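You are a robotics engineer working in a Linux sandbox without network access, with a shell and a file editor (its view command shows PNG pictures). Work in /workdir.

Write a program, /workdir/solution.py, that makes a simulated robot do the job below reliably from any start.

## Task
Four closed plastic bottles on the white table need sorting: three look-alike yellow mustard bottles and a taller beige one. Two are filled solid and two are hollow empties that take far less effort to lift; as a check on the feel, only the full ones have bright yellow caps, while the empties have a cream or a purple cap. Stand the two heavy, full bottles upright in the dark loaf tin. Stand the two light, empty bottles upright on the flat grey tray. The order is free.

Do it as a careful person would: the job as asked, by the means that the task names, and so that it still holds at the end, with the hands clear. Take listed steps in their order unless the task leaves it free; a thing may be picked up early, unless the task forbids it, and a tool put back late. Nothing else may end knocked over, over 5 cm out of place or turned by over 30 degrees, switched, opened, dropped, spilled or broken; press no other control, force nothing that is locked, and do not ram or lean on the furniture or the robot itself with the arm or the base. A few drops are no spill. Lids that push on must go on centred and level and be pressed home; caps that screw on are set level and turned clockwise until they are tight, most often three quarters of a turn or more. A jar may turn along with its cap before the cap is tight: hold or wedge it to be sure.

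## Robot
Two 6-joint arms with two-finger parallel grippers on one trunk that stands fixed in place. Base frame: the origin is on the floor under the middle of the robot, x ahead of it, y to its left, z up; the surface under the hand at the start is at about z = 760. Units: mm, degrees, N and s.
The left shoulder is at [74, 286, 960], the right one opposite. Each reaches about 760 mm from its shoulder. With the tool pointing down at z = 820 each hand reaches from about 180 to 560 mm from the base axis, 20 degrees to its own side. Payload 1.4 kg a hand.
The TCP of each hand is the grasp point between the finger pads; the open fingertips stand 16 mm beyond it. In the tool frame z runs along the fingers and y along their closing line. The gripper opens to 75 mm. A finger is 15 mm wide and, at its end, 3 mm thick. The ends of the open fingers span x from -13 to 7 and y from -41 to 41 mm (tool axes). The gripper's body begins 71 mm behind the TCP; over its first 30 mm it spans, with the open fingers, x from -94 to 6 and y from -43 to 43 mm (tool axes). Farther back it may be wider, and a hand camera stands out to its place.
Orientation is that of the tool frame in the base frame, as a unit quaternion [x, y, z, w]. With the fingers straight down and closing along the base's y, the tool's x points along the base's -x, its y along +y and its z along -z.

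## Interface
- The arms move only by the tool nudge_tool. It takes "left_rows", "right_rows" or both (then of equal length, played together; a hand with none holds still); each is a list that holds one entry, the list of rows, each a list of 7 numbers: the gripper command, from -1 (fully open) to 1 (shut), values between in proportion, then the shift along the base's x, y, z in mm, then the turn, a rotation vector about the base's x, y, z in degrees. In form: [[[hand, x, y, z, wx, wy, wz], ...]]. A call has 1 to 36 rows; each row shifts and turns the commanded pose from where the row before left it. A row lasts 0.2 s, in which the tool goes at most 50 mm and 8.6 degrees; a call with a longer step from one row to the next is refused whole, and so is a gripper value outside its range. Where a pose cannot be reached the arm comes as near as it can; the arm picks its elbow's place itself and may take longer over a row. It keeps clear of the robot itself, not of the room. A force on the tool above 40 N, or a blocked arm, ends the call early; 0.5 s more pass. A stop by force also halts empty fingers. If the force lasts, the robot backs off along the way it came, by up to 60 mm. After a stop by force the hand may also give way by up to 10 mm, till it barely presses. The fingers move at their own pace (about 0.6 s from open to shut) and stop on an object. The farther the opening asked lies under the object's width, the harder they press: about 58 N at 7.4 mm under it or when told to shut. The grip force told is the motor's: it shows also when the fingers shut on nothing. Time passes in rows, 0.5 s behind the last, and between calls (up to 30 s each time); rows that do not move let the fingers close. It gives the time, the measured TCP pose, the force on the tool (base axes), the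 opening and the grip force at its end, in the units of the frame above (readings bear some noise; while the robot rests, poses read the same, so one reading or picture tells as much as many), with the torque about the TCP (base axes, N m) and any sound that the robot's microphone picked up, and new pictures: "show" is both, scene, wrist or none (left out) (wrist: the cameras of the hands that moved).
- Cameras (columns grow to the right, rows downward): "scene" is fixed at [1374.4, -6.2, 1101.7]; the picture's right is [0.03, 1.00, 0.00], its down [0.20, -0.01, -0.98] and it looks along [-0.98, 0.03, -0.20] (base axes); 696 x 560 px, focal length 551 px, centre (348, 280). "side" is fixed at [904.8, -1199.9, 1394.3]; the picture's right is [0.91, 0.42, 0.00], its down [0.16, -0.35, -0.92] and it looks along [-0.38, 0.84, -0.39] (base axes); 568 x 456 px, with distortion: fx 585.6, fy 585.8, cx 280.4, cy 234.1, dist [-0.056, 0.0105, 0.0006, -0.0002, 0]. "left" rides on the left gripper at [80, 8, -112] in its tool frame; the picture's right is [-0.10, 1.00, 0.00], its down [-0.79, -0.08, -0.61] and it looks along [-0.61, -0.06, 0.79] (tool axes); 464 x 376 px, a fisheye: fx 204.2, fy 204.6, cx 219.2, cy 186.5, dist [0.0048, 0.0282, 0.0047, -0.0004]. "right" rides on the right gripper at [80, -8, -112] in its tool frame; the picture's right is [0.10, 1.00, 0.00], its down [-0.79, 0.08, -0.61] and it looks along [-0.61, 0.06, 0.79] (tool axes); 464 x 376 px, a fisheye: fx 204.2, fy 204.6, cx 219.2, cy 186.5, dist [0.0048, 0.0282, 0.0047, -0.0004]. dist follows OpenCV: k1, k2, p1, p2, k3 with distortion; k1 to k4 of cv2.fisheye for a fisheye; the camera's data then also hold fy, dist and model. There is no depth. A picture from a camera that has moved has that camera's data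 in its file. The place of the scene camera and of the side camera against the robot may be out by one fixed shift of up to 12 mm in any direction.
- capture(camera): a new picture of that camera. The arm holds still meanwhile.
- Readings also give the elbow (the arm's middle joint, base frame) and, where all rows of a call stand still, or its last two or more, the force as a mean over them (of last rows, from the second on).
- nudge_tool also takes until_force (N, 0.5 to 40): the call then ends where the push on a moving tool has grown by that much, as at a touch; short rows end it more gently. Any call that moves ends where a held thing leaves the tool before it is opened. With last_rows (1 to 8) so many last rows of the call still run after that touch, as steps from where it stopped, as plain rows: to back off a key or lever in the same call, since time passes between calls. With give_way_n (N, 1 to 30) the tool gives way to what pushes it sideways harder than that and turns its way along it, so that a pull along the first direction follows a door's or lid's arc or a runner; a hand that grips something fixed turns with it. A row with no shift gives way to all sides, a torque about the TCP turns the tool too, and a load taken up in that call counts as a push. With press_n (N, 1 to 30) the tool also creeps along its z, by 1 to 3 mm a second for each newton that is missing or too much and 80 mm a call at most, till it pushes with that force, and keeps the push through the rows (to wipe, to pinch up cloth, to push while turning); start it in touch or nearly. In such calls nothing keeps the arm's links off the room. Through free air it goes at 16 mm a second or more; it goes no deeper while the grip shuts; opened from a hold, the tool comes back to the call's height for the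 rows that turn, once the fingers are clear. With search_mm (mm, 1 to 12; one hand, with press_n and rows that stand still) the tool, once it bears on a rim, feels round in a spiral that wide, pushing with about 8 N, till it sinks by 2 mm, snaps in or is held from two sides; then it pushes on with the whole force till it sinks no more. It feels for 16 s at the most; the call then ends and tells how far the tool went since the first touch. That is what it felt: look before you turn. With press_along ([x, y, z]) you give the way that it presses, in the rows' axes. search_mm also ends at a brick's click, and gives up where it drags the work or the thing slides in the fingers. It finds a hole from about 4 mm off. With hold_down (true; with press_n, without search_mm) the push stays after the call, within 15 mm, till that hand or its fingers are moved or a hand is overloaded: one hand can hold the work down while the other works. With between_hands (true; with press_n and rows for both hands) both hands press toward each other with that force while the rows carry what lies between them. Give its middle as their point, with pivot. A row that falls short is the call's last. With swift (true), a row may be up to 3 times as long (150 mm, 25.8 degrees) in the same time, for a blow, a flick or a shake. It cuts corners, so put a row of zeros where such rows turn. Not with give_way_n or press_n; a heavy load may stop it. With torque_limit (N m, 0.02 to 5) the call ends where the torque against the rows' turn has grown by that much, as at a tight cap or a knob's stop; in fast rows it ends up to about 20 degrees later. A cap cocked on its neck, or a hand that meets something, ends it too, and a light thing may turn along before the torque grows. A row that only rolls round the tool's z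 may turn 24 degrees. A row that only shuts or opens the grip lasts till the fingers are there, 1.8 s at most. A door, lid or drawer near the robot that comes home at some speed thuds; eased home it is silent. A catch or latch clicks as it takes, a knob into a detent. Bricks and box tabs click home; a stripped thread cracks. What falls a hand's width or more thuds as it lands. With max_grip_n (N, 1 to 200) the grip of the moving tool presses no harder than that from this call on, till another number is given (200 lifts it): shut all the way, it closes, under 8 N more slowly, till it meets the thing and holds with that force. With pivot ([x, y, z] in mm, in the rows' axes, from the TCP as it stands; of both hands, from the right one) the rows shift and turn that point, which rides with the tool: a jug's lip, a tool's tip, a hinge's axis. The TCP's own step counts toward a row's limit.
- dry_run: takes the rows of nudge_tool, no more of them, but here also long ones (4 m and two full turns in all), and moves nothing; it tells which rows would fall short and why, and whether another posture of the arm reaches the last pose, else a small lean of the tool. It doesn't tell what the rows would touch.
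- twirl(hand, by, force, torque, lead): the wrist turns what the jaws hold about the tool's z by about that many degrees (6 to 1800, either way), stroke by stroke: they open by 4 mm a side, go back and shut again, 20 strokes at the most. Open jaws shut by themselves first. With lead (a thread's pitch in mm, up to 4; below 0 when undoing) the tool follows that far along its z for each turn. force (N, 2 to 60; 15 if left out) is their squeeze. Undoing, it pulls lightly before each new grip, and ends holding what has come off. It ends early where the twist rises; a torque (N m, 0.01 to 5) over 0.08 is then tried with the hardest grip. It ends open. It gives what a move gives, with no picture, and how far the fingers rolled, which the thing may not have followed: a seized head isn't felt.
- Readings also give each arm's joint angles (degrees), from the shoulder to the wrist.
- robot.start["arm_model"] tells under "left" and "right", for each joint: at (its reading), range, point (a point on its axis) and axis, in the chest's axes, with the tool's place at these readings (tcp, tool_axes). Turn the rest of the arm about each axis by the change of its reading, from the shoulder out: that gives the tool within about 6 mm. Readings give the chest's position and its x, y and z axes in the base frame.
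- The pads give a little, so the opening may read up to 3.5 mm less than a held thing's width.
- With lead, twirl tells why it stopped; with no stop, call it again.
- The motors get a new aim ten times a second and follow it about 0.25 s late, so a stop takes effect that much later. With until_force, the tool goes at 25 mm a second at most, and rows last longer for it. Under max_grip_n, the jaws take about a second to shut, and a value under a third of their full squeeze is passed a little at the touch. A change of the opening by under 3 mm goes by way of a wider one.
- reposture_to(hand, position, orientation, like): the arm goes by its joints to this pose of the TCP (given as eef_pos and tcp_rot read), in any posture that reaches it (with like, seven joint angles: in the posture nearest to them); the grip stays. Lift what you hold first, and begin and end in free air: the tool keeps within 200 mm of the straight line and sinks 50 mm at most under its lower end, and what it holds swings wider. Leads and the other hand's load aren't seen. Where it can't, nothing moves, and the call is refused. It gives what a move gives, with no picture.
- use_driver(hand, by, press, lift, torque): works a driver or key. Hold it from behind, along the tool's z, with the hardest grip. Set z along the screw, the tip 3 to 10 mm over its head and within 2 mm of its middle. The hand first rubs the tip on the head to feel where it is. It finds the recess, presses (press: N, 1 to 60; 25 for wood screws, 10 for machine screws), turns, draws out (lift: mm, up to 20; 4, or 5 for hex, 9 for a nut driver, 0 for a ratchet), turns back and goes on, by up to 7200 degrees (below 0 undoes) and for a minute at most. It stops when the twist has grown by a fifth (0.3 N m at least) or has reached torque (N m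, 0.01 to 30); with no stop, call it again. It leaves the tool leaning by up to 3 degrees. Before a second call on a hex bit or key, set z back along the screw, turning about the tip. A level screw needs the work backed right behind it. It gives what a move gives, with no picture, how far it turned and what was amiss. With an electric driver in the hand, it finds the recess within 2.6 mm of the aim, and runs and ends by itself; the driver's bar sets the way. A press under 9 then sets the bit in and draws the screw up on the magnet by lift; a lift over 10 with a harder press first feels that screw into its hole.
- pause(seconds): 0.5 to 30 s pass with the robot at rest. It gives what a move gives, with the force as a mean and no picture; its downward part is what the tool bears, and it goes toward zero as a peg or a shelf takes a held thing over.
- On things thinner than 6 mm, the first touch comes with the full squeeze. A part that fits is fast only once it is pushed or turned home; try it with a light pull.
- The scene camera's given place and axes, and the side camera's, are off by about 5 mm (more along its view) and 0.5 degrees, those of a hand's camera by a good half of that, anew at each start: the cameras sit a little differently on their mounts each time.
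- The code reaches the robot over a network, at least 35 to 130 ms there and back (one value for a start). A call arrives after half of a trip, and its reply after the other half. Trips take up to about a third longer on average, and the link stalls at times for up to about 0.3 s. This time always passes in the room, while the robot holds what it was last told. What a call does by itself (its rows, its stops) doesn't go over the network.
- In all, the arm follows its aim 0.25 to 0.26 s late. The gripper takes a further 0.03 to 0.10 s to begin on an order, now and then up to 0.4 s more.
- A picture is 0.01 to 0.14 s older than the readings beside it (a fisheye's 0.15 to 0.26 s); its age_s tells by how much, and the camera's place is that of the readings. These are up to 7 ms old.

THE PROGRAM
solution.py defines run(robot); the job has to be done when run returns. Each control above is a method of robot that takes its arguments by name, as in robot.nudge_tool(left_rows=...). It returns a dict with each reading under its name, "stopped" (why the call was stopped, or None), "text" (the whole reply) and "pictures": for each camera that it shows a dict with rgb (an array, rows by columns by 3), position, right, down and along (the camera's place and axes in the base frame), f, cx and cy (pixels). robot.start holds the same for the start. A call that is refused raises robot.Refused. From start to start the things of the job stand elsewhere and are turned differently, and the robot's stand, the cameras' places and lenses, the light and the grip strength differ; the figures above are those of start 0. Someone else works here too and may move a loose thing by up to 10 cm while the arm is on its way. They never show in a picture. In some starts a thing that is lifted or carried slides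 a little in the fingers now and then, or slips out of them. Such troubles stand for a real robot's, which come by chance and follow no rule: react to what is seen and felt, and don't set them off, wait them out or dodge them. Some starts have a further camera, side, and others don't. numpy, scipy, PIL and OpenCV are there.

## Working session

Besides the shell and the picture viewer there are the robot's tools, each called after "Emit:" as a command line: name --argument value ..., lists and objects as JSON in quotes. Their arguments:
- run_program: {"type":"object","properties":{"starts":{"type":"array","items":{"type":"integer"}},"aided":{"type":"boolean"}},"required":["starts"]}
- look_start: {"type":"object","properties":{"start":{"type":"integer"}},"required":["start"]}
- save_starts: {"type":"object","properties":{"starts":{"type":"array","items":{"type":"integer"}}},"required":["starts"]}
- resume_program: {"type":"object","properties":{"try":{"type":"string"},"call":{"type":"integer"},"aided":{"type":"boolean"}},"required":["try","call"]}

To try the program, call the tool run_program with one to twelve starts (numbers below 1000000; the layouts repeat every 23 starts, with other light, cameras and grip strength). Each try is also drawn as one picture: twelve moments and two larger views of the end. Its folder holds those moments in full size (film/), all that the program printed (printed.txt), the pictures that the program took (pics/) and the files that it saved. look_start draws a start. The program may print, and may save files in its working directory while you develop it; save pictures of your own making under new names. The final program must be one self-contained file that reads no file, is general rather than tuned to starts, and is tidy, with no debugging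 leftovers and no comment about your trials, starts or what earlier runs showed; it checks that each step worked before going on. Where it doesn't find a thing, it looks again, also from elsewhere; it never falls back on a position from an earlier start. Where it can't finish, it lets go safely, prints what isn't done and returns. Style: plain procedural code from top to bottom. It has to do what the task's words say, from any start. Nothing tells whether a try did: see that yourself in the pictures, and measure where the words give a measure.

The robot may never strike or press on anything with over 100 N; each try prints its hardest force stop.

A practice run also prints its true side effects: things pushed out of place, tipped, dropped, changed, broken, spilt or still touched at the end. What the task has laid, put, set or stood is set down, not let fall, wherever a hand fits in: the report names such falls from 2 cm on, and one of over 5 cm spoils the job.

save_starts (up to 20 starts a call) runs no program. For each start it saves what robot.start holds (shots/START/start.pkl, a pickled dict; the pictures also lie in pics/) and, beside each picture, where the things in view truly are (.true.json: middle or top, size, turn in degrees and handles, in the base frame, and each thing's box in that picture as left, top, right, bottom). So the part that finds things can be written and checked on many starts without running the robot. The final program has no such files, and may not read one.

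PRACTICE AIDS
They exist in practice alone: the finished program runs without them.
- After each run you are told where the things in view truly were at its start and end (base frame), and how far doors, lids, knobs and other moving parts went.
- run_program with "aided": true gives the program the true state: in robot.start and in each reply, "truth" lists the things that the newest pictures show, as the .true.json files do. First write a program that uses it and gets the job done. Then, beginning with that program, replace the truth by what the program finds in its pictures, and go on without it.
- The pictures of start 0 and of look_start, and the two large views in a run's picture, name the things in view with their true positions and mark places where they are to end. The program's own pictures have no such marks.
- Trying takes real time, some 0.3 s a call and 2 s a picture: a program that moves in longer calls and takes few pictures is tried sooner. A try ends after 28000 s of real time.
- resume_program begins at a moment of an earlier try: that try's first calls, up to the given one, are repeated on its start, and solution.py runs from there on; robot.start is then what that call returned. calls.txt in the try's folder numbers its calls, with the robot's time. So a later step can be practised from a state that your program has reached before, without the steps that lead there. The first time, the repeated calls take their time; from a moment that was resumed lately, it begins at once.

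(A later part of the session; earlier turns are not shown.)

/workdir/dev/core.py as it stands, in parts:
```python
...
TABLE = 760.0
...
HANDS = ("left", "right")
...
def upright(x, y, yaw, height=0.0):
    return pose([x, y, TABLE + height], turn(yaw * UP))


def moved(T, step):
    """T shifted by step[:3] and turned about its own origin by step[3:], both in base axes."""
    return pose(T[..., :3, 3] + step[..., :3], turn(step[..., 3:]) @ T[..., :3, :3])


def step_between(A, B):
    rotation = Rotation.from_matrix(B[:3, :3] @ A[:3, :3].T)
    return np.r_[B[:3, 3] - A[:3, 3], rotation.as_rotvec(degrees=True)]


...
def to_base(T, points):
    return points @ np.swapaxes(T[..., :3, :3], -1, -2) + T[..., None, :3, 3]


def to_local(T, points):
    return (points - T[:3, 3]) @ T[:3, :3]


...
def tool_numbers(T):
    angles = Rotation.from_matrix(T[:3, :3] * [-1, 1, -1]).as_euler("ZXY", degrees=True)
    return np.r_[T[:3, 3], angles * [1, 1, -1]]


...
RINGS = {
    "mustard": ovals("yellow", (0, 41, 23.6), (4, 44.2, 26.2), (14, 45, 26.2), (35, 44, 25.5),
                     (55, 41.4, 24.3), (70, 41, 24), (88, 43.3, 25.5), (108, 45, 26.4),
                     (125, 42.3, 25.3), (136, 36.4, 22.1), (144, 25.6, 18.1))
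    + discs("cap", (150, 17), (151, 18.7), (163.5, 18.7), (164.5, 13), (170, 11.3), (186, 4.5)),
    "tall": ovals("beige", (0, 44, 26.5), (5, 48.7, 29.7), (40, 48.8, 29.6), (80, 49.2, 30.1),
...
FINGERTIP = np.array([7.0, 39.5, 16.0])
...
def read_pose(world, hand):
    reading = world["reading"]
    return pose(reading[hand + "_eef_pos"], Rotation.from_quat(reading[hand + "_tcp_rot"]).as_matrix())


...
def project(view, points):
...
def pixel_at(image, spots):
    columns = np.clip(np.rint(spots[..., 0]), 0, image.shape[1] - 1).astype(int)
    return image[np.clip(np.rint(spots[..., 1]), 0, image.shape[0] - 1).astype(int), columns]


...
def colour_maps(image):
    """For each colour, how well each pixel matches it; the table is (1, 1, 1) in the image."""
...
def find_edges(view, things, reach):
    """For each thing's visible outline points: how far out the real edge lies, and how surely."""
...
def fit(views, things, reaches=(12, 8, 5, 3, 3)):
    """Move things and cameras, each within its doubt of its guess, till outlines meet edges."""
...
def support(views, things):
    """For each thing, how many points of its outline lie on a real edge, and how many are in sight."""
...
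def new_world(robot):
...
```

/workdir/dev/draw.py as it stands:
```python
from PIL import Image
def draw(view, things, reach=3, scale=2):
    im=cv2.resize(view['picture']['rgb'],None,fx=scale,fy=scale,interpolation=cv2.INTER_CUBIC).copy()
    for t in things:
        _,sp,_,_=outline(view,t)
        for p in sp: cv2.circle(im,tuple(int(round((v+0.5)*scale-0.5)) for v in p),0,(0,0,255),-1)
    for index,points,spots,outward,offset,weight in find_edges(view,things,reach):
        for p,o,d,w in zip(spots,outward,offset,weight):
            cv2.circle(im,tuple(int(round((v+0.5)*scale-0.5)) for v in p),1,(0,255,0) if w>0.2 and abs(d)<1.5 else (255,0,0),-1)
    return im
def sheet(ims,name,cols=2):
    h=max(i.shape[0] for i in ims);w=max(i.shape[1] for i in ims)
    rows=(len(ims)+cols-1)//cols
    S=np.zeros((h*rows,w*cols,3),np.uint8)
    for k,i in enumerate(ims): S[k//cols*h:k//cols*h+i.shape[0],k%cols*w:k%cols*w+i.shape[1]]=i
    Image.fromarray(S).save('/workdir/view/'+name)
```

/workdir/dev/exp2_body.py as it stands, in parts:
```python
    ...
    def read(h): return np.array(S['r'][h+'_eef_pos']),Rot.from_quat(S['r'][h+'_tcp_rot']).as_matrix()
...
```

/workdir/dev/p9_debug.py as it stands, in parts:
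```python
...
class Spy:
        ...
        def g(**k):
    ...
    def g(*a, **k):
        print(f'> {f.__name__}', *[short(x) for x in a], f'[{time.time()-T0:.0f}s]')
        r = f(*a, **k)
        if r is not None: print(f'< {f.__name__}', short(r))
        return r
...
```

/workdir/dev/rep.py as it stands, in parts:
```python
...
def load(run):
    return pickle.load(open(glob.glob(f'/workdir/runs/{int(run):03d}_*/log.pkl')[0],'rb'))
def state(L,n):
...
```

```bash
cd /workdir/runs; for d in 008_*; do echo "== $d"; grep -E "RELOC|STOP|False|mount|caps|sound|< heft" $d/printed.txt | cut -c1-150 | tr '\n' ';' | sed 's/< heft//g; s/   */ /g'; echo; done
```

```text
== 008_start0
 mount [ 2. -1.5 -1. ]; mount [2.1 1.3 4.7]; caps [0.17, 0.63, 0.16]; 0.23; 1.51; 0.53; 1.24; -0.26; 5.25; -0.00; 4.82;
== 008_start1
 mount [1.1 3.3 3.8]; mount [ 1.2 -1. 3. ]; caps [0.18, 0.64, 0.24]; 0.33; caps [0.18, 0.63, 0.2]; 1.31; 0.11; 1.61; 0.14; 5.17; 0.22; 4.95;
== 008_start2
 mount [ 2.5 0.4 -5.5]; mount [-1.9 0.3 2.6]; caps [0.2, 0.62, 0.18]; 0.40; 1.60; -0.10; 1.20; 0.24; 4.99; 0.18; #201 t280 l g1 n9 d[-14.2 4.5 -50.5 2.4 7.6 0. ] p[654.4, 144.9, 985.9] FNone op 0.1 STOP stopped in row 1 (left hand): the held thing l; 0.36; 0.52; 5.29;
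== 008_start3
 mount [ 3.6 2.1 -1.6]; mount [-0.6 3. 0.6]; caps [0.16, 0.61, 0.15]; 0.95; 1.46; 0.51; 4.70; 0.38; 4.77; 0.04; 1.00;
== 008_start4
 mount [-1.5 -0.2 0.1]; mount [ 3.2 -2.6 -10.7]; caps [0.15, 0.17, 0.63]; 0.75; 0.91; 0.50; caps [0.16, 0.17, 0.61]; caps [0.17, 0.17, 0.62]; 4.80; 0.09; 4.95; -0.12; 1.54;
== 008_start5
 mount [-0.1 0.9 -0.1]; mount [5.6 0.7 1.7]; caps [0.17, 0.63, 0.18]; 0.67; caps [0.17, 0.63, 0.18]; caps [0.17, 0.63, 0.18]; 1.59; 1.10; caps [0.21, 0.64, 0.18]; caps [0.23, 0.64, 0.22]; 4.92; 0.24; 1.21;< set_down False; 0.50; 4.83;
== 008_start6
 mount [-7.5 3.3 10.6]; mount [ 1.2 -0.6 -1.4]; caps [0.17, 0.64, 0.19]; 0.31; caps [0.18, 0.64, 0.2]; caps [0.18, 0.65, 0.2]; 0.80; 0.30; caps [0.21, 0.64, 0.2]; caps [0.19, 0.65, 0.18]; caps [0.18, 0.64, 0.19];< pick_up False; 0.53; caps [0.22, 0.64, 0.22]; 5.32; 0.44; 5.04; -0.23; caps [0.22, 0.64, 0.21]; 1.27;
== 008_start7
 mount [ 0.2 -0.9 -0.9]; mount [-0.8 2.9 2.3]; caps [0.63, 0.17, 0.2]; 0.03; 1.30; -0.02; RELOCATE mustF(482,174,-0.0;19,0.0) 112/241 -> mustF(481,174,-0.0;18,0.0); caps [0.64, 0.19, 0.24]; 4.79; -0.50; 5.42; 1.00; 1.17; caps [0.64, 0.2, 0.19];
```

```bash
cd /workdir/runs; grep -n -B22 -A40 "STOP" 008_start2/printed.txt | cut -c1-250 | sed 's/tray([^)]*)[0-9/]* //; s/objec.*//'
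```

```text
278-< heft 0.18
279-   look #187 scene,right,left,side tin(564,367,0.0;38,0.0)101/117 tall(619,-346,4.0;19,0.0)221/304 mustF(636,147,0.0;34,0.0)262/295 must(472,-343,4.0;91,0.0)190/202 mustF(609,398,4.0;68,0.0)90/110
280-         TRUTH clean([617,-343,885],-161,0) honey([470,-341,844],89,0) loaf([561,367,795],38,0) mild([606,399,844],-110,0) musta([633,148,840],34,0) 
281-> home_in  left mustF(636,147,0.0;34,0.0) [ -1.3   1.2 166.5 -44.2   0.   54.5] [30 0] [322s]
282-      #188 t265 l g-1 n6 d[  2.5   1.7 -37.    0.   -0.2  -1.4] p[636.2, 144.1, 946.9] F[0.31, -0.49, 1.96] op 75.0  
283-      #189 t266 l g-1 n3 d[ 0.7  2.6  0.5 -0.   0.1 -0.2] p[636.5, 144.6, 946.6] F[-1.5, -0.27, 1.08] op 75.0  
284-      #190 t267 l g-1 n3 d[0.4 2.1 0.8 0.4 0.  0.3] p[636.4, 145.3, 945.5] F[-7.27, 1.85, -1.28] op 75.0  
285-      #191 t268 l g-1 n3 d[ 0.5  1.4  1.9  0.1 -0.2  0.3] p[637.4, 147.8, 946.0] F[-0.38, -0.04, 0.02] op 75.0  
286-   look #192 left tin(564,367,0.0;38,0.0)0/0 tall(619,-346,4.0;19,0.0)0/0 mustF(636,147,-0.0;34,0.0)111/129 must(472,-343,4.0;91,0.0)0/0 mustF(609,398,4.0;68,0.0)0/0
287-         left err [-2.9 -2.5  9.4 -2.4 -1.6 -1.1] tool [634.5 145.3 955.4 -10.9   0.3  54.3]
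288-         TRUTH clean([617,-343,885],-161,0) honey([470,-341,844],89,0) loaf([561,367,795],38,0) mild([606,399,844],-110,0) musta([633,148,840],34,0) 
289-      #193 t270 l g-1 n5 d[ -0.1   2.1 -28.9  -0.4  -0.2   0.4] p[638.4, 150.7, 922.2] F[0.45, -0.43, 2.62] op 75.0  
290-      #194 t271 l g-1 n3 d[-1.1 -0.8 -5.1 -0.3  0.2  0.1] p[638.0, 150.5, 917.2] F[0.14, -0.32, 2.38] op 75.0  
291-   look #195 left tin(564,367,0.0;38,0.0)1/2 tall(619,-346,4.0;19,0.0)0/0 mustF(636,147,-0.0;34,0.0)129/158 must(472,-343,4.0;91,0.0)0/0 mustF(609,398,4.0;68,0.0)0/0
292-         left err [-2.6 -1.7  9.4 -2.3 -1.5 -0.8] tool [635.4 148.8 926.6 -10.2   0.1  54.4]
293-         TRUTH clean([617,-343,885],-161,0) honey([470,-341,844],89,0) loaf([561,367,795],38,0) mild([606,399,844],-110,0) musta([633,148,840],34,0) 
294-< home_in True
295-      #196 t274 l g1 n5 d[0. 0. 0. 0. 0. 0.] p[638.0, 150.2, 916.2] F[-2.01, -0.06, 2.0] op 35.9  
296-      #197 t275 l g1 n6 d[18.1 -4.5 38.  -1.7 -6.6  0.2] p[638.8, 151.4, 917.7] F[-0.88, -0.12, -1.95] op 35.9  
297-      #198 t277 l g1 n5 d[-1.9 -0.9 23.5 -0.   0.3 -0.2] p[635.0, 152.1, 922.0] F[-5.15, 1.61, -7.34] op 36.0  
298-      #199 t279 l g1 n5 d[ 2.3 -1.8 20.4 -0.7 -1.7 -0.1] p[638.1, 149.9, 935.4] F[-2.53, 0.42, -7.59] op 35.8  
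299-      #200 t280 l g1 n3 d[-0.3  0.4  6.2  0.1 -0.8 -0. ] p[654.3, 145.2, 986.5] F[5.41, -1.42, -1.28] op 0.1  
300:      #201 t280 l g1 n9 d[-14.2   4.5 -50.5   2.4   7.6   0. ] p[654.4, 144.9, 985.9] FNone op 0.1 STOP stopped in row 1 (left hand): the held thing left the tool; the commanded pose is now the measured one 
301-> heft  left [336s]
302-      #202 t282 l g1 n7 d[ 0.  0. 18.  0.  0.  0.] p[654.4, 145.2, 997.2] F[-3.23, 0.74, -2.3] op 0.1  
303-      #203 t284 l g1 n7 d[  0.   0. -18.   0.   0.   0.] p[653.7, 145.0, 986.8] F[3.42, -1.02, 1.58] op 0.1  
304-< heft 0.36
305-< pick_up True
306-> deliver  left [338s]
307-   look #207 scene,right,left,side tin(565,366,0.0;38,0.0)90/104 tall(620,-346,4.0;19,0.0)223/308 mustF(648,132,21.8;32,8.1)90/314 must(472,-343,4.0;91,0.0)192/202 mustF(610,397,4.0;68,0.0)94/116
308-         left err [-6.4 -6.   8.5 -3.  -1.1 -2.1] tool [647.3 139.  995.3 -11.2  -1.6  61.1]
309-         TRUTH clean([617,-343,885],-161,0) honey([470,-341,844],89,0) loaf([561,367,795],38,0) mild([606,399,844],-110,0) musta([633,147,840],38,0) 
310-> plan_spot  left tin(565,366,0.0;38,0.0) [343s]
311-< plan_spot [[ -48.7    0.     4.    24.4    0.  -180. ] 0.23]
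312-> travel  left [ 549.9  330.3 1068.2   19.2    3.9   55.1] [344s]
313-      #208 t296 l g1 n26 d[-106.2  199.8   60.4    4.4    6.5   31.5] p[547.5, 342.2, 1048.2] F[-6.32, 0.09, -3.36] op 0.1  
314-      #209 t298 l g1 n3 d[ 3.  -3.  11.9  1.5 -0.2 -0.1] p[550.6, 342.5, 1061.3] F[-6.02, 1.34, -3.55] op 0.1  
315-      #210 t299 l g1 n3 d[ 0.7 -3.4 -1.3  0.4  0.1 -0.9] p[552.0, 338.6, 1061.1] F[2.46, 0.26, 2.0] op 0.1  
316-< travel True
317-> let_go  left [354s]
318-      #211 t301 l g-1 n5 d[0. 0. 0. 0. 0. 0.] p[551.7, 338.5, 1059.9] F[0.2, 0.5, 0.96] op 74.5  
319-      #212 t302 l g-1 n6 d[-11.   -2.  -30.6  -0.4   6.2  -0.6] p[540.4, 337.0, 1029.6] F[-1.63, 0.28, 0.04] op 74.5  
320-      #213 t305 l g-1 n8 d[ 0.  0. 70.  0.  0.  0.] p[539.6, 337.6, 1098.7] F[-7.04, 1.19, -4.79] op 74.5  
321-   look #217 scene,right,left,side tin(566,365,0.0;38,0.0)129/144 tall(620,-346,4.0;19,0.0)228/309 mustF(639,143,0.0;33,0.0)223/241 must(472,-343,4.0;91,0.0)190/201 mustF(611,396,4.0;69,0.0)148/177
322-         TRUTH clean([617,-343,885],-161,0) honey([470,-341,844],89,0) loaf([561,367,795],38,0) mild([606,399,844],-110,0) musta([633,147,840],38,0) 
323-> choose_transfer  [361s]
324-< choose_transfer [left mustF(639,143,0.0;33,0.0) [ -1.4   1.2 166.4 -40.1   0.   55.4]]
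325-> pick_up  left mustF(639,143,0.0;33,0.0) [ -1.4   1.2 166.4 -40.1   0.   55.4] [365s]
326-> travel  left [636.8 143.5 991.4  -6.6   0.   55.4] [365s]
327-      #218 t312 l g-1 n12 d[  98.3 -193.3 -116.9   -1.6   -5.6  -27.8] p[638.5, 146.5, 984.4] F[-7.46, 2.9, -2.39] op 74.5  
328-      #219 t314 l g-1 n3 d[-0.6 -2.2 -2.6 -0.3  0.2  0.4] p[638.4, 144.3, 981.9] F[-6.93, 2.68, -1.73] op 74.5  
329-< travel True
330-> heft  left [370s]
331-      #220 t316 l g-1 n7 d[ 0.  0. 18.  0.  0.  0.] p[638.5, 144.3, 997.3] F[-6.26, 2.7, -2.98] op 74.5  
332-      #221 t318 l g-1 n7 d[  0.   0. -18.   0.   0.   0.] p[637.7, 143.3, 983.0] F[1.71, -0.54, 1.95] op 74.5  
333-< heft 0.52
334-   look #225 scene,right,left,side tin(565,365,0.0;38,0.0)99/115 tall(620,-346,4.0;19,0.0)221/307 mustF(637,145,0.0;36,0.0)275/295 must(472,-343,4.0;91,0.0)189/200 mustF(611,396,4.0;69,0.0)92/112
335-         TRUTH clean([617,-343,885],-161,0) honey([470,-341,844],89,0) loaf([561,367,795],38,0) mild([606,399,844],-110,0) musta([633,147,840],38,0) 
336-> home_in  left mustF(637,145,0.0;36,0.0) [ -1.4   1.2 166.4 -40.1   0.   55.4] [30 0] [376s]
337-      #226 t321 l g-1 n6 d[ -1.3   3.  -35.3  -1.2   0.2   3.5] p[637.0, 145.6, 951.0] F[0.32, 0.27, 2.05] op 74.5  
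338-      #227 t322 l g-1 n3 d[-0.6  0.7 -3.3  0.5  0.3  0.1] p[636.9, 146.2, 947.7] F[-1.09, 0.85, 1.27] op 74.5  
339-   look #228 left tin(565,366,0.0;40,0.0)3/4 tall(620,-346,4.0;19,0.0)0/0 mustF(637,144,-0.0;36,0.0)114/130 must(472,-343,4.0;91,0.0)0/0 mustF(611,396,4.0;69,0.0)0/0
340-         left err [-0.9 -2.3  9.1 -2.6 -2.2 -1.2] tool [636.  143.9 956.8  -4.3  -0.2  55.6]
```

```bash
cd /workdir/dev; sed -i 's|glob.glob(f./workdir/runs/{int(run):03d}_\*/log.pkl.)\[0\]|glob.glob("/workdir/runs/%03d_start%s/log.pkl"%(int(str(run).split("/")[0]),(str(run)+"/*").split("/")[1]))[0]|' rep.py; cat > t8.py <<'EOF'
exec(open('rep.py').read().split("if __name__")[0])
import types
ims=[]
for s in [2,4,5,6]:
    L=load(f'8/{s}');w,views,things=state(L,12);w0=new_world(types.SimpleNamespace(start=L[0]))
    for h in HANDS:
        vs=[v for v in views if v['name']==h]
        light=np.max([v['picture']['rgb'] for v in vs],0)
        tips=FINGERTIP*[[1,1,1],[1,-1,1]]
        a=project(dict(vs[0],pose=w0[h]['mount']),tips);b=project(dict(vs[0],pose=w[h]['mount']),tips)
        sc=5;im=cv2.resize(light,None,fx=sc,fy=sc,interpolation=cv2.INTER_CUBIC).copy()
        for p in a: cv2.circle(im,tuple(int((v+.5)*sc) for v in p),3,(255,0,0),-1)
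        for p in b: cv2.circle(im,tuple(int((v+.5)*sc) for v in p),3,(0,255,0),-1)
        c=(a.mean(0)*sc).astype(int);ims.append(im[c[1]-130:c[1]+200,c[0]-400:c[0]+400])
        print(s,h,a.ravel(),b.ravel(),{k:v for k,v in vs[0]['picture'].items() if k in('f','fy','cx','cy','dist')},w0[h]['mount'][:3,3])
sheet(ims,'a.png')
EOF
python3 t8.py
```

```text
2 left [272.8 153.9 165.3 163.1] [270.5 153.2 167.1 162.2] {'f': 204.2, 'cx': 219.2, 'cy': 186.5, 'fy': 204.6, 'dist': array([ 0.,  0.,  0., -0.])} [  79.2    7.7 -111.1]
2 right [273.6 163.4 166.3 154.2] [274.6 162.9 165.  153.6] {'f': 204.2, 'cx': 219.2, 'cy': 186.5, 'fy': 204.6, 'dist': array([ 0.,  0.,  0., -0.])} [  79.5   -8.2 -111.3]
4 left [273.  155.7 166.2 164.6] [273.3 153.9 165.9 162.9] {'f': 204.2, 'cx': 219.2, 'cy': 186.5, 'fy': 204.6, 'dist': array([ 0.,  0.,  0., -0.])} [  81.1    7.5 -111.3]
4 right [272.6 165.  165.8 155.9] [271.8 161.6 172.2 152.9] {'f': 204.2, 'cx': 219.2, 'cy': 186.5, 'fy': 204.6, 'dist': array([ 0.,  0.,  0., -0.])} [  80.8   -7.7 -111.3]
5 left [272.4 154.7 164.8 163.7] [271.2 154.6 163.8 163.6] {'f': 204.2, 'cx': 219.2, 'cy': 186.5, 'fy': 204.6, 'dist': array([ 0.,  0.,  0., -0.])} [  79.5    7.9 -110.8]
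5 right [273.  163.4 165.5 154.1] [270.8 170.8 164.5 161.8] {'f': 204.2, 'cx': 219.2, 'cy': 186.5, 'fy': 204.6, 'dist': array([ 0.,  0.,  0., -0.])} [  79.2   -7.8 -111.2]
6 left [271.4 155.5 164.3 164.7] [270.4 153.8 154.  164.1] {'f': 204.2, 'cx': 219.2, 'cy': 186.5, 'fy': 204.6, 'dist': array([ 0.,  0.,  0., -0.])} [  80.4    8.6 -111. ]
6 right [271.6 164.1 164.5 155.3] [271.6 164.6 165.8 155.8] {'f': 204.2, 'cx': 219.2, 'cy': 186.5, 'fy': 204.6, 'dist': array([ 0.,  0.,  0., -0.])} [  80.2   -7.  -111.4]
```

View /workdir/view/a.png

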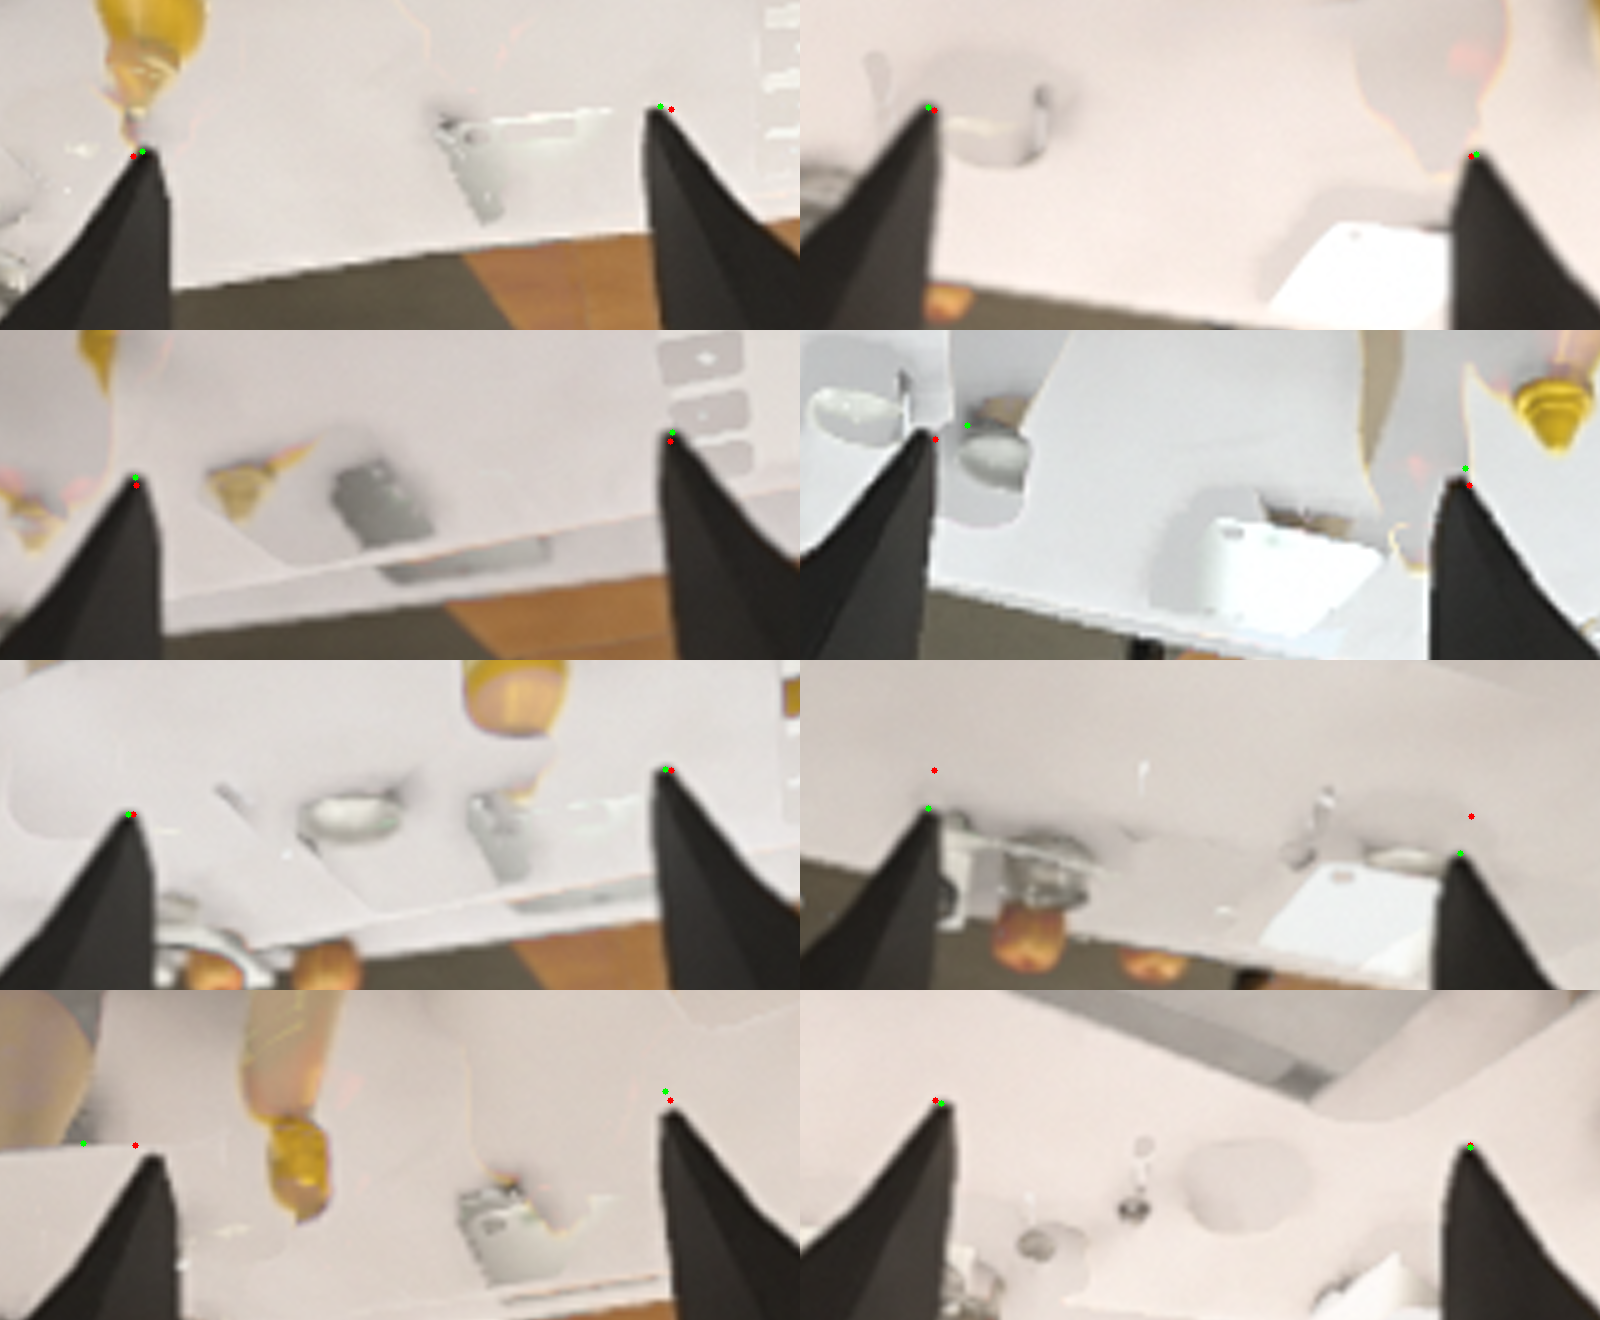

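```bash
cd /workdir/dev; grep -E "^   look|^> |^< " ../runs/008_start2/printed.txt | cut -c1-40 | sed -n '95,135p' | tr '\n' '|'; python3 rep.py 8/2 195 $(grep -A3 "> deliver" ../runs/008_start2/printed.txt | grep -o "look #[0-9]*" | tail -1 | tr -dc 0-9):left,side,scene
```

```text
> set_down  left [292s]|   look #172 left tray(538,-330,0.0;22,0|< set_down True|> let_go  left [298s]|   look #178 scene,right,left,side tray(|> choose_transfer  [304s]|< choose_transfer [left mustF(636,147,0.|> pick_up  left mustF(636,147,0.0;36,0.0|> travel  left [634.4 147.1 991.5  -8.3 |< travel True|> heft  left [317s]|< heft 0.18|   look #187 scene,right,left,side tray(|> home_in  left mustF(636,147,0.0;34,0.0|   look #192 left tray(538,-329,0.0;19,0|   look #195 left tray(538,-330,0.0;19,0|< home_in True|> heft  left [336s]|< heft 0.36|< pick_up True|> deliver  left [338s]|   look #207 scene,right,left,side tray(|> plan_spot  left tin(565,366,0.0;38,0.0|< plan_spot [[ -48.7    0.     4.    24.|> travel  left [ 549.9  330.3 1068.2   1|< travel True|> let_go  left [354s]|   look #217 scene,right,left,side tray(|> choose_transfer  [361s]|< choose_transfer [left mustF(639,143,0.|> pick_up  left mustF(639,143,0.0;33,0.0|> travel  left [636.8 143.5 991.4  -6.6 |< travel True|> heft  left [370s]|< heft 0.52|   look #225 scene,right,left,side tray(|> home_in  left mustF(637,145,0.0;36,0.0|   look #228 left tray(538,-330,0.0;22,0|   look #230 left tray(538,-330,0.0;22,0|< home_in True|> heft  left [389s]|
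```

View /workdir/view/a.png

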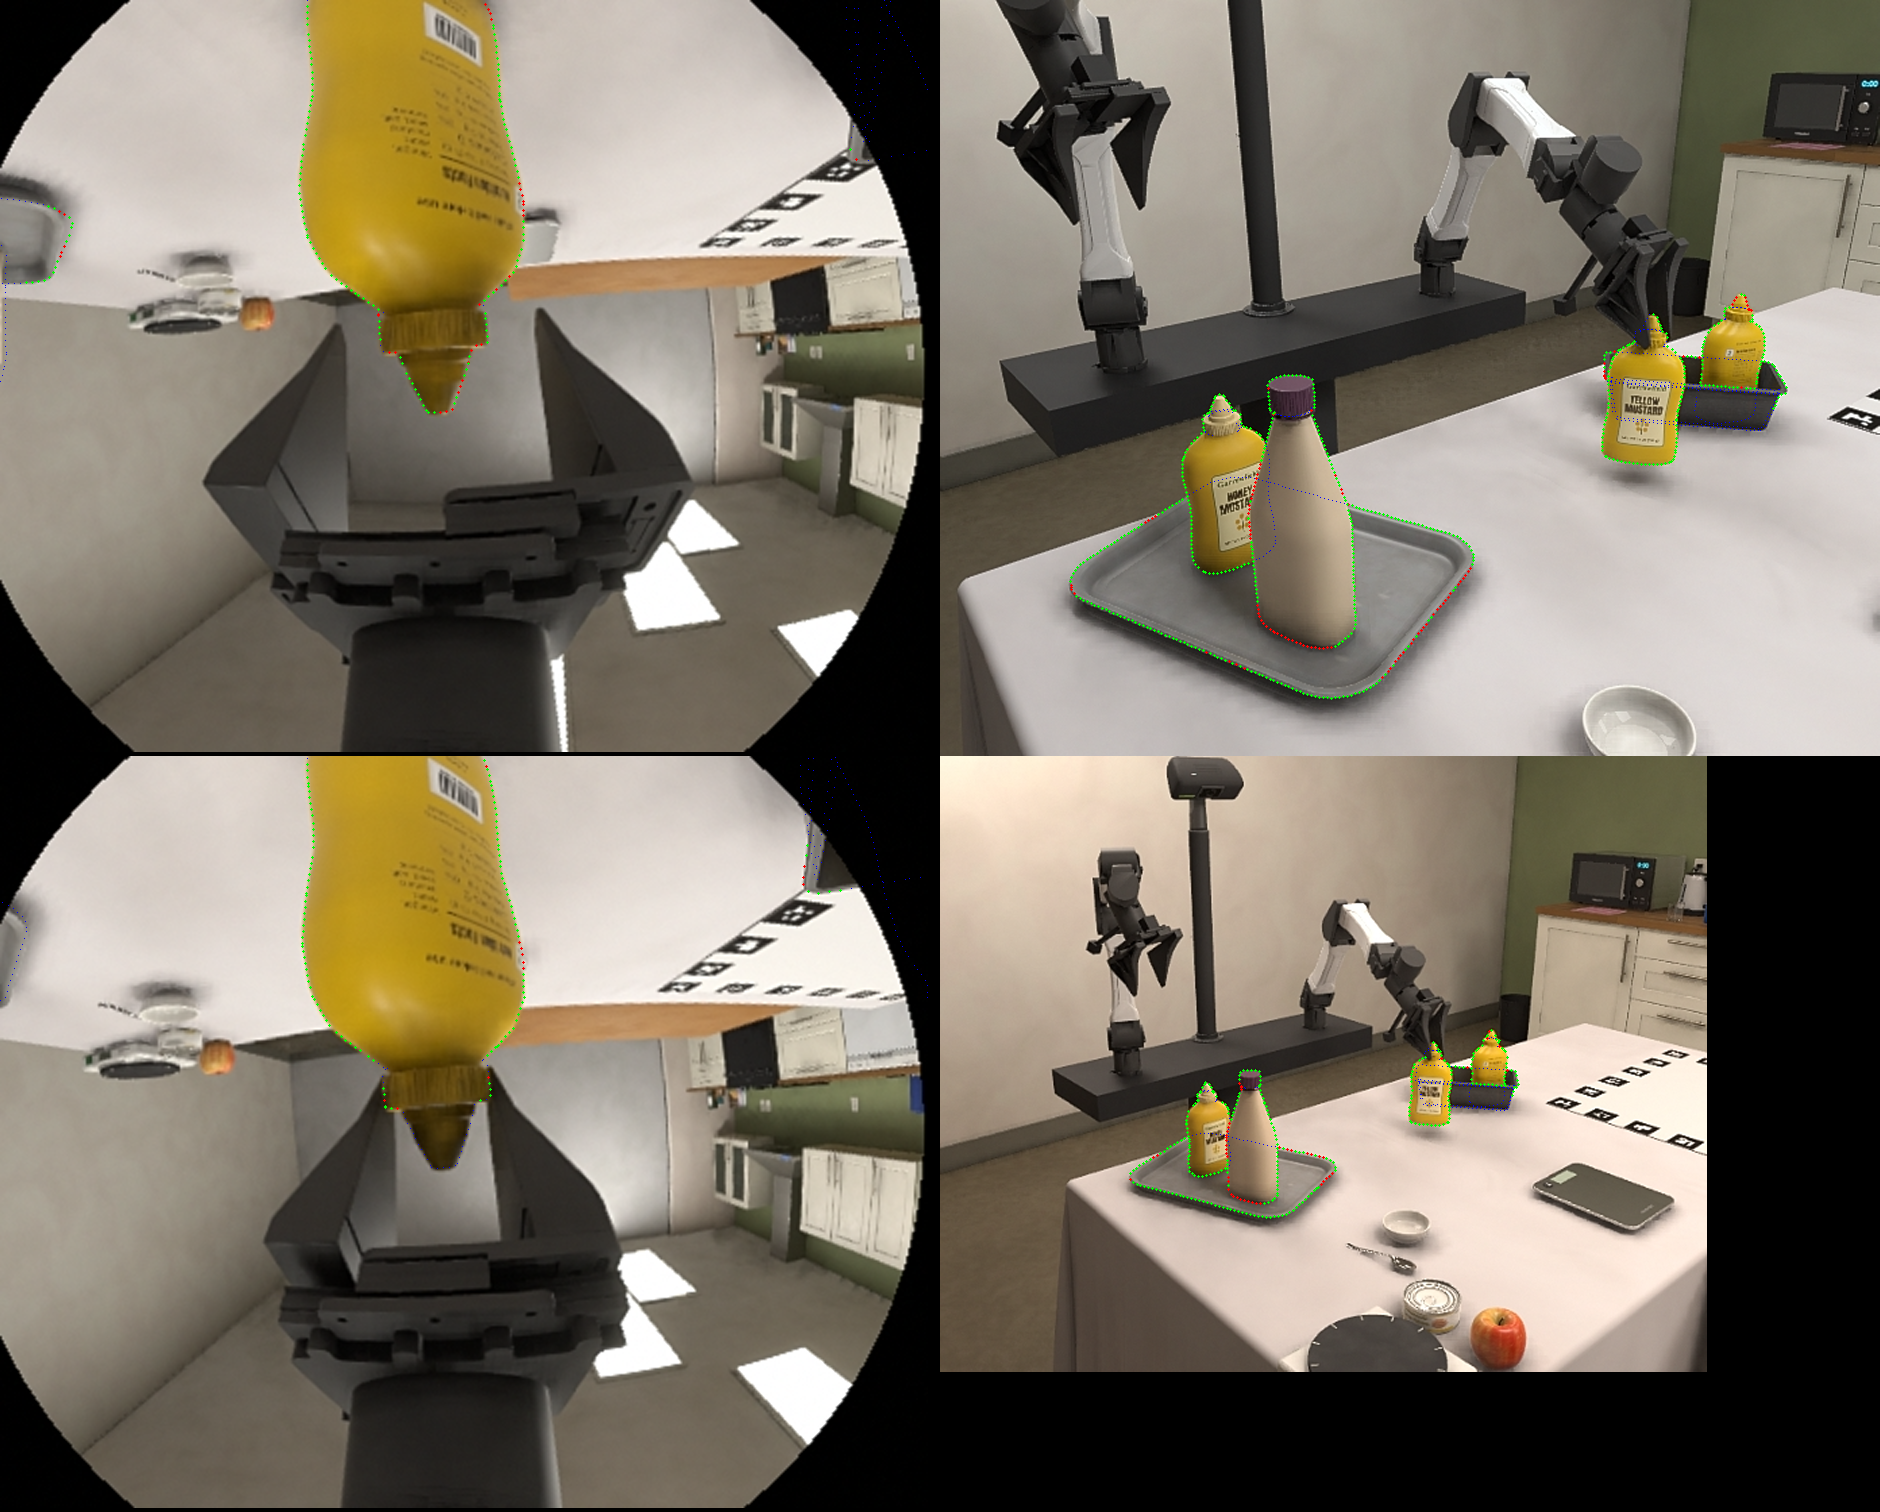

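```bash
cd /workdir/dev; cat > t9.py <<'EOF'
exec(open('rep.py').read().split("if __name__")[0])
NAME={'cleanser bottle':'tall','honey mustard bottle':'mustard','mild mustard bottle':'mustard','mustard bottle':'mustard','loaf tin':'tin','object tray':'tray'}
MID={'tall':121,'mustard':80,'tin':35,'tray':11}
data=[]
for s in range(8):
    L=load(f'8/{s}');tr={}
    for st in L[2]:
        w,views,things=state(L,st[0]);tr.update(w['truth'])
        if any(w[h]['held'] for h in HANDS) or len(views)>4: continue
        T=[]
        for k,kind in NAME.items():
            t=tr[k];c=t.get('centre',t.get('top'));P=upright(c[0],c[1],t['yaw'],c[2]-TABLE-MID[kind] if kind in('tall','mustard') else 0)
            T.append(dict(kind=kind,pose=P,guess=P,doubt=np.array([.4,.4,.05,.05,.05,.4])))
        shift=np.mean([min((t['pose'][:3,3]-u['pose'][:3,3] for u in things),key=norm) for t in T],0)
        for v in views:
            if v['name'] in HANDS and min(norm(v['pose'][:3,3]-t['pose'][:3,3]-[0,0,150]) for t in T)<260:
                v['pose']=v['guess']=moved(v['pose'],np.r_[shift,0,0,0]);data.append(({k:v[k] for k in v if k!='maps'},T))
print(len(data));pickle.dump(data,open('close.pkl','wb'))
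EOF
python3 t9.py
cat > t10.py <<'EOF'
exec(open('rep.py').read().split("if __name__")[0])
data=pickle.load(open('close.pkl','rb'))
R={'tall':[],'mustard':[]};sup={k:np.zeros(2) for k in RINGS};cols=[]
for v,T in data:
    v['maps']=colour_maps(v['image'])
    fit([v],T,(8,5,3,3));h,c=support([v],T)
    for t,a,b in zip(T,h,c): sup[t['kind']]+=[a,b]
    for i,pts,sp,out,off,wt in find_edges(v,T,5):
        t=T[i]
        if t['kind'] not in R: continue
        pull=np.stack([((project(v,pts+.1*ax)-sp)*out).sum(1)*10 for ax in np.eye(3)],1)
        n=pull/norm(pull,axis=1,keepdims=True)@t['pose'][:3,:3]
        R[t['kind']].append(np.c_[to_local(t['pose'],pts),n,off/norm(pull,axis=1),wt][norm(pts-v['pose'][:3,3],axis=1)<330])
    t=T[0];p=to_base(t['pose'],np.array([[0,0,236.]]))
    if norm(p-v['pose'][:3,3])<200: cols.append(pixel_at(cv2.blur(v['image'],(5,5)),project(v,p))[0])
print({k:round(a/b,3) for k,(a,b) in sup.items()})
np.set_printoptions(precision=2);cols=np.array(cols);print('cap',np.percentile(np.c_[cols[:,0],cols[:,1:]/cols[:,:1]],[0,10,50,90,100],axis=0).T)
for k in R:
    A=np.concatenate(R[k]);print(k)
    zs=np.array([r[0] for r in RINGS[k]]);bins=np.r_[0,2,np.arange(10,zs[-1]-40,15),np.arange(zs[-1]-44,zs[-1],4),zs[-1]-.2,300];bins.sort()
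    for lo,hi in zip(bins[:-1],bins[1:]):
        B=A[(A[:,2]>=lo-.01)&(A[:,2]<hi-.01)];ang=np.degrees(np.arctan2(abs(B[:,4]),abs(B[:,3])));row=[]
        for a,b in((0,25),(25,65),(65,91)):
            C=B[(ang>=a)&(ang<b)];g=C[C[:,7]>.2]
            row.append(f'{np.median(g[:,6]):5.1f} ({len(g):3d}/{len(C):3d})' if len(g) else ' '*15)
        print(f'{lo:4.0f}-{hi:4.0f}',*row)
EOF
python3 t10.py
```

```text
146
{'mustard': np.float64(0.771), 'tall': np.float64(0.725), 'tin': np.float64(0.85), 'tray': np.float64(0.859)}
cap [[0.14 0.17 0.22 0.38 0.94]
 [0.6  0.63 0.68 0.76 0.89]
 [0.28 0.79 0.84 0.87 0.95]]
tall
   0-   2                  -1.2 (  6/  6)  -0.5 ( 21/ 26)
   2-  10   3.1 (  1/  2)                  -0.0 (  1/  1)
  10-  25   1.7 (  4/  5)   0.3 (  3/  4)                
  25-  40   1.5 (  6/  6)   0.1 (  6/  6)                
  40-  55   1.6 (  6/  6)   0.2 ( 14/ 16)                
  55-  70   0.1 (  8/  8)   0.1 ( 17/ 20)                
  70-  85  -0.3 ( 11/ 11)  -0.1 ( 26/ 30)  -0.8 (  2/  3)
  85- 100  -0.2 ( 19/ 21)  -0.3 ( 37/ 41)  -0.9 (  5/ 16)
 100- 115   0.1 ( 36/ 39)  -0.3 ( 71/ 71)   0.0 ( 26/ 27)
 115- 130   0.0 (118/131)  -0.1 ( 93/101)   0.2 ( 56/ 62)
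 130- 145  -0.2 (114/128)  -0.3 (125/135)   0.1 ( 65/ 67)
 145- 160  -0.1 (129/142)  -0.1 (132/144)  -0.3 ( 57/ 59)
 160- 175   0.0 (146/163)  -0.2 (169/191)  -0.8 ( 80/ 82)
 175- 190  -0.2 (173/200)  -0.5 (169/206)  -1.1 ( 87/ 87)
 190- 202  -0.2 (150/184)  -0.4 (140/190)  -1.5 ( 99/101)
 202- 205  -0.0 ( 32/ 43)  -1.1 ( 40/ 46)  -2.5 ( 21/ 22)
 205- 206  -0.2 ( 10/ 16)  -0.5 ( 12/ 14)  -2.7 (  7/  7)
 206- 210  -0.0 ( 38/ 58)  -1.0 ( 51/ 60)  -3.2 ( 16/ 27)
 210- 214   0.2 ( 40/ 58)  -0.9 ( 45/ 54)  -3.0 ( 10/ 29)
 214- 218   0.5 ( 37/ 53)   0.1 ( 34/ 55)  -3.0 (  8/ 31)
 218- 222   0.9 ( 34/ 59)  -0.0 ( 18/ 46)  -0.7 ( 15/ 26)
 222- 226  -0.4 ( 46/100)  -0.4 ( 74/114)  -0.3 ( 39/ 50)
 226- 230  -0.0 ( 39/ 53)   0.0 ( 36/ 54)  -0.0 ( 22/ 28)
 230- 234   0.1 ( 45/ 52)   0.0 ( 40/ 54)   0.0 ( 27/ 28)
 234- 238   0.0 ( 41/ 52)   0.1 ( 36/ 49)   0.1 ( 28/ 29)
 238- 242  -0.0 ( 48/ 58)   0.2 ( 45/ 55)   0.0 ( 28/ 31)
 242- 246  -0.0 ( 39/ 50)   0.1 ( 38/ 49)   0.1 ( 29/ 33)
 246- 300   0.1 (177/229)   0.1 (196/256)   0.1 (188/276)
mustard
   0-   2   0.0 ( 31/ 45)   0.3 ( 34/ 38)  -0.0 (141/144)
   2-  10  -0.2 ( 35/ 42)   0.3 ( 88/101)   0.0 (171/245)
  10-  25  -0.1 ( 64/ 64)   0.1 (105/131)  -0.5 ( 15/ 65)
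  25-  40  -0.0 (112/112)   0.1 (182/218)  -0.3 ( 61/118)
  40-  55   0.1 (140/140)   0.2 (221/277)   0.1 ( 52/127)
  55-  70   0.1 (173/178)   0.1 (369/443)   0.1 (110/222)
  70-  85   0.0 (235/246)   0.1 (408/474)   0.1 (192/345)
  85- 100   0.0 (282/300)   0.1 (498/561)  -0.1 (191/361)
 100- 115  -0.1 (365/370)  -0.0 (703/765)  -0.3 (374/478)
 115- 130  -0.1 (413/418)   0.0 (904/917)   0.1 (532/563)
 130- 142  -0.1 (495/527)  -0.1 (810/835)  -0.2 (552/569)
 142- 145  -0.1 (121/129)  -0.3 (241/247)  -0.3 (163/165)
 145- 146  -0.1 ( 28/ 31)  -0.4 ( 67/ 68)  -0.4 ( 48/ 48)
 146- 150   0.0 ( 84/ 95)  -0.3 (143/155)  -0.5 (137/138)
 150- 154  -0.4 ( 73/116)  -0.6 (203/237)  -0.1 (120/150)
 154- 158  -0.0 (102/125)  -0.1 (188/212)  -0.0 (109/131)
 158- 162   0.0 (104/129)  -0.0 (192/211)   0.0 (111/133)
 162- 166   0.3 (305/406)   0.3 (399/514)   0.3 (395/496)
 166- 170   0.3 ( 79/114)   0.3 (140/198)   0.5 ( 79/122)
 170- 174  -0.3 (112/143)  -0.2 (233/284)  -0.2 (112/156)
 174- 178   0.2 (112/145)   0.2 (218/283)   0.2 (109/154)
 178- 182   0.2 (113/145)   0.1 (220/288)   0.2 (112/153)
 182- 186  -0.0 (111/145)  -0.1 (215/278)   0.0 (113/146)
 186- 300   0.2 (169/243)   0.1 (166/242)   0.3 (160/233)
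```

```bash
cd /workdir/dev; cat > t11.py <<'EOF'
exec(open('rep.py').read().split("if __name__")[0])
# lifts of full bottles: total commanded minus measured shift, from closing to the end of the heft
for s in range(8):
    start,LOG,_=load(f'8/{s}');N=[e for e in LOG if e[0]=='nudge_tool']
    for i,e in enumerate(N[1:],1):
        h='left' if 'left_rows' in e[1] else 'right';rows=np.array(e[1][h+'_rows'][0])
        if rows[0,0]==1 and not rows[:,1:].any():
            A=read_pose({'reading':e[2]},h);tot=np.zeros(6)
            for f in N[i+1:]:
                r=np.array(f[1][h+'_rows'][0]);tot+=r[:,1:].sum(0)
                if len(r)==7 and r[0,3]==-6: break
            B=read_pose({'reading':f[2]},h);ff=np.array(N[i+1][1][h+'_rows'][0])[:,1:].sum(0)
            print(s,h,tool_numbers(A)[[0,1,5]],'ff',ff,'need',tot-step_between(A,B))
EOF
python3 t11.py
```

```text
0 right [657.1 -39.6  63.6] ff [ 1.9  0.8  5.4  0.3 -0.8  0. ] need [ 2.4  1.  15.7  0.7 -2.2 -0. ]
0 right [286.8 -78.1  38.5] ff [ 1.1  1.1  2.   0.4 -0.4  0. ] need [ 2.1  1.9  3.3  0.7 -0.9 -0.1]
0 left [460.3 -10.2  53.4] ff [13.  -9.1 28.8 -3.7 -4.6  0.8] need [11.2 -7.3 38.1 -4.7 -5.6  0.9]
0 left [360.2 166.2  38.5] ff [14.7 -6.6 17.6 -2.  -4.3  0. ] need [13.9 -6.7 20.8 -2.4 -5.   0.2]
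1 right [507.1 -24.7  66.4] ff [ 1.4  0.9  4.7  0.4 -0.7  0. ] need [ 1.4  0.9 16.2  1.3 -2.1  0.1]
1 right [653.8 -28.2  66.1] ff [ 1.7  0.8  5.6  0.4 -0.8 -0. ] need [ 3.   0.7 22.   1.3 -2.5  0. ]
1 left [683.1  86.9  65.1] ff [16.6 -5.6 49.  -2.6 -7.5  0.1] need [ 15.   -6.   72.9  -3.7 -10.3  -0.3]
1 left [423.3 188.7  46.6] ff [15.6 -5.  21.2 -1.5 -5.  -0.6] need [13.2 -5.8 23.7 -2.  -5.2 -0.8]
2 right [407.8   6.2  58.6] ff [ 1.4  1.2  3.9  0.5 -0.6  0. ] need [ 1.5  1.6 12.7  1.5 -1.8 -0.3]
2 right [606.9 -16.4  58.5] ff [ 1.8  1.   4.9  0.4 -0.7  0. ] need [ 2.6  1.7 18.5  1.3 -1.9  0.2]
2 left [432.1 159.7  48.2] ff [16.8 -6.3 23.5 -2.1 -5.2  0.4] need [16.5 -5.6 27.6 -2.2 -6.3  0.4]
2 left [638.  150.2  52.6] ff [18.1 -4.5 38.  -1.7 -6.6  0.2] need [-11.8   3.  -32.9   2.2   5.3  -0. ]
2 left [637.  146.8  53. ] ff [17.5 -4.3 37.5 -1.8 -6.5  0.4] need [16.1 -2.7 55.9 -2.3 -8.4  0.2]
3 right [485.6  56.4  56.4] ff [ 1.4  1.1  4.3  0.5 -0.6  0. ] need [ 2.3  1.7  3.8  0.9 -0.8 -0.1]
3 left [379.1 134.6  47.5] ff [14.1 -7.1 20.  -2.4 -4.5  0.7] need [13.  -6.2 21.2 -2.6 -4.5  0.4]
3 left [497.1 187.6  43.1] ff [15.8 -3.5 23.4 -1.3 -5.1  0.4] need [13.8 -2.  29.8 -1.5 -6.1  0.7]
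3 left [650.9  90.2  71.9] ff [ 1.8 -0.6  5.6 -0.3 -0.9  0. ] need [ 1.8 -1.6  9.4 -0.5 -1.4 -0.1]
4 right [ 580.4 -233.8   62.4] ff [ 1.7  0.2  4.4  0.1 -0.8  0. ] need [ 1.6  2.5  2.1 -0.  -0.7  0.4]
4 left [413.2 -11.4  43.4] ff [ 13.2 -11.2  25.3  -3.6  -4.2   0.3] need [ 13.2 -11.9  36.2  -5.2  -5.3   0.2]
4 left [544.4  15.2  52.2] ff [16.3 -9.7 35.6 -3.4 -5.8 -0.1] need [13.3 -9.8 33.2 -2.9 -6.1  0.1]
4 right [665.2   7.6  72.8] ff [ 1.6  0.8  6.1  0.5 -0.8 -0. ] need [-0.7  0.1 -5.4  0.1  0.3 -0.1]
5 right [494.3 191.   70.3] ff [ 1.   1.2  5.9  0.7 -0.6  0. ] need [-2.   1.5 27.1  2.6 -2.1 -0.3]
5 left [492.2 405.7  46.3] ff [13.8  1.9 21.   0.7 -4.7 -0.7] need [13.7  0.4 28.3  1.2 -6.1 -1. ]
5 left [681.5 329.9  60.5] ff [ 2.1  0.1  5.   0.  -0.9  0. ] need [ 2.9 -0.5 11.2  0.1 -1.6 -0.1]
5 left [378.7 387.3  37.8] ff [13.2  4.3 15.   1.3 -3.9  0.4] need [14.4  2.1 18.1  1.4 -5.   0.6]
6 right [537.3  95.5  70.2] ff [ 1.1  0.9  5.6  0.6 -0.7 -0. ] need [-1.8  1.5 14.6  1.6 -1.5  0. ]
6 left [646.9 209.   66.8] ff [0. 0. 0. 0. 0. 0.] need [ 2.  -4.4 12.6 -0.3 -2.  -0.7]
6 left [644.7 213.9  64.6] ff [16.4 -2.5 41.1 -0.6 -7.3 -0.5] need [10.5 -3.8 32.9 -0.6 -6.3 -0.9]
6 left [447.7 209.6  48. ] ff [16.7 -4.  23.1 -1.2 -5.4 -0.5] need [13.9 -4.4 24.2 -1.5 -5.4 -0.6]
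6 left [739.8 180.   78.2] ff [ 1.5 -0.3  6.4 -0.2 -1.   0. ] need [-0.3 -0.7 10.6 -0.4 -1.6 -0.3]
7 right [539.4  51.6  64.7] ff [ 1.4  1.   5.1  0.5 -0.7  0. ] need [ 2.5  1.7 20.   1.8 -2.3  0. ]
7 left [486.3 185.9  46. ] ff [15.  -3.  21.7 -1.  -4.8  0.7] need [16.8 -4.3 28.3 -2.1 -6.3  1. ]
7 left [657.3 276.5  53.6] ff [19.1 -0.9 38.5 -0.2 -6.9 -0.2] need [17.2 -2.  38.1 -0.1 -7.4 -0.6]
7 left [745.2 154.2  67.9] ff [ 1.9 -0.4  6.  -0.2 -0.9 -0. ] need [ 1.5 -1.2  6.9 -0.3 -1.4 -0. ]
```

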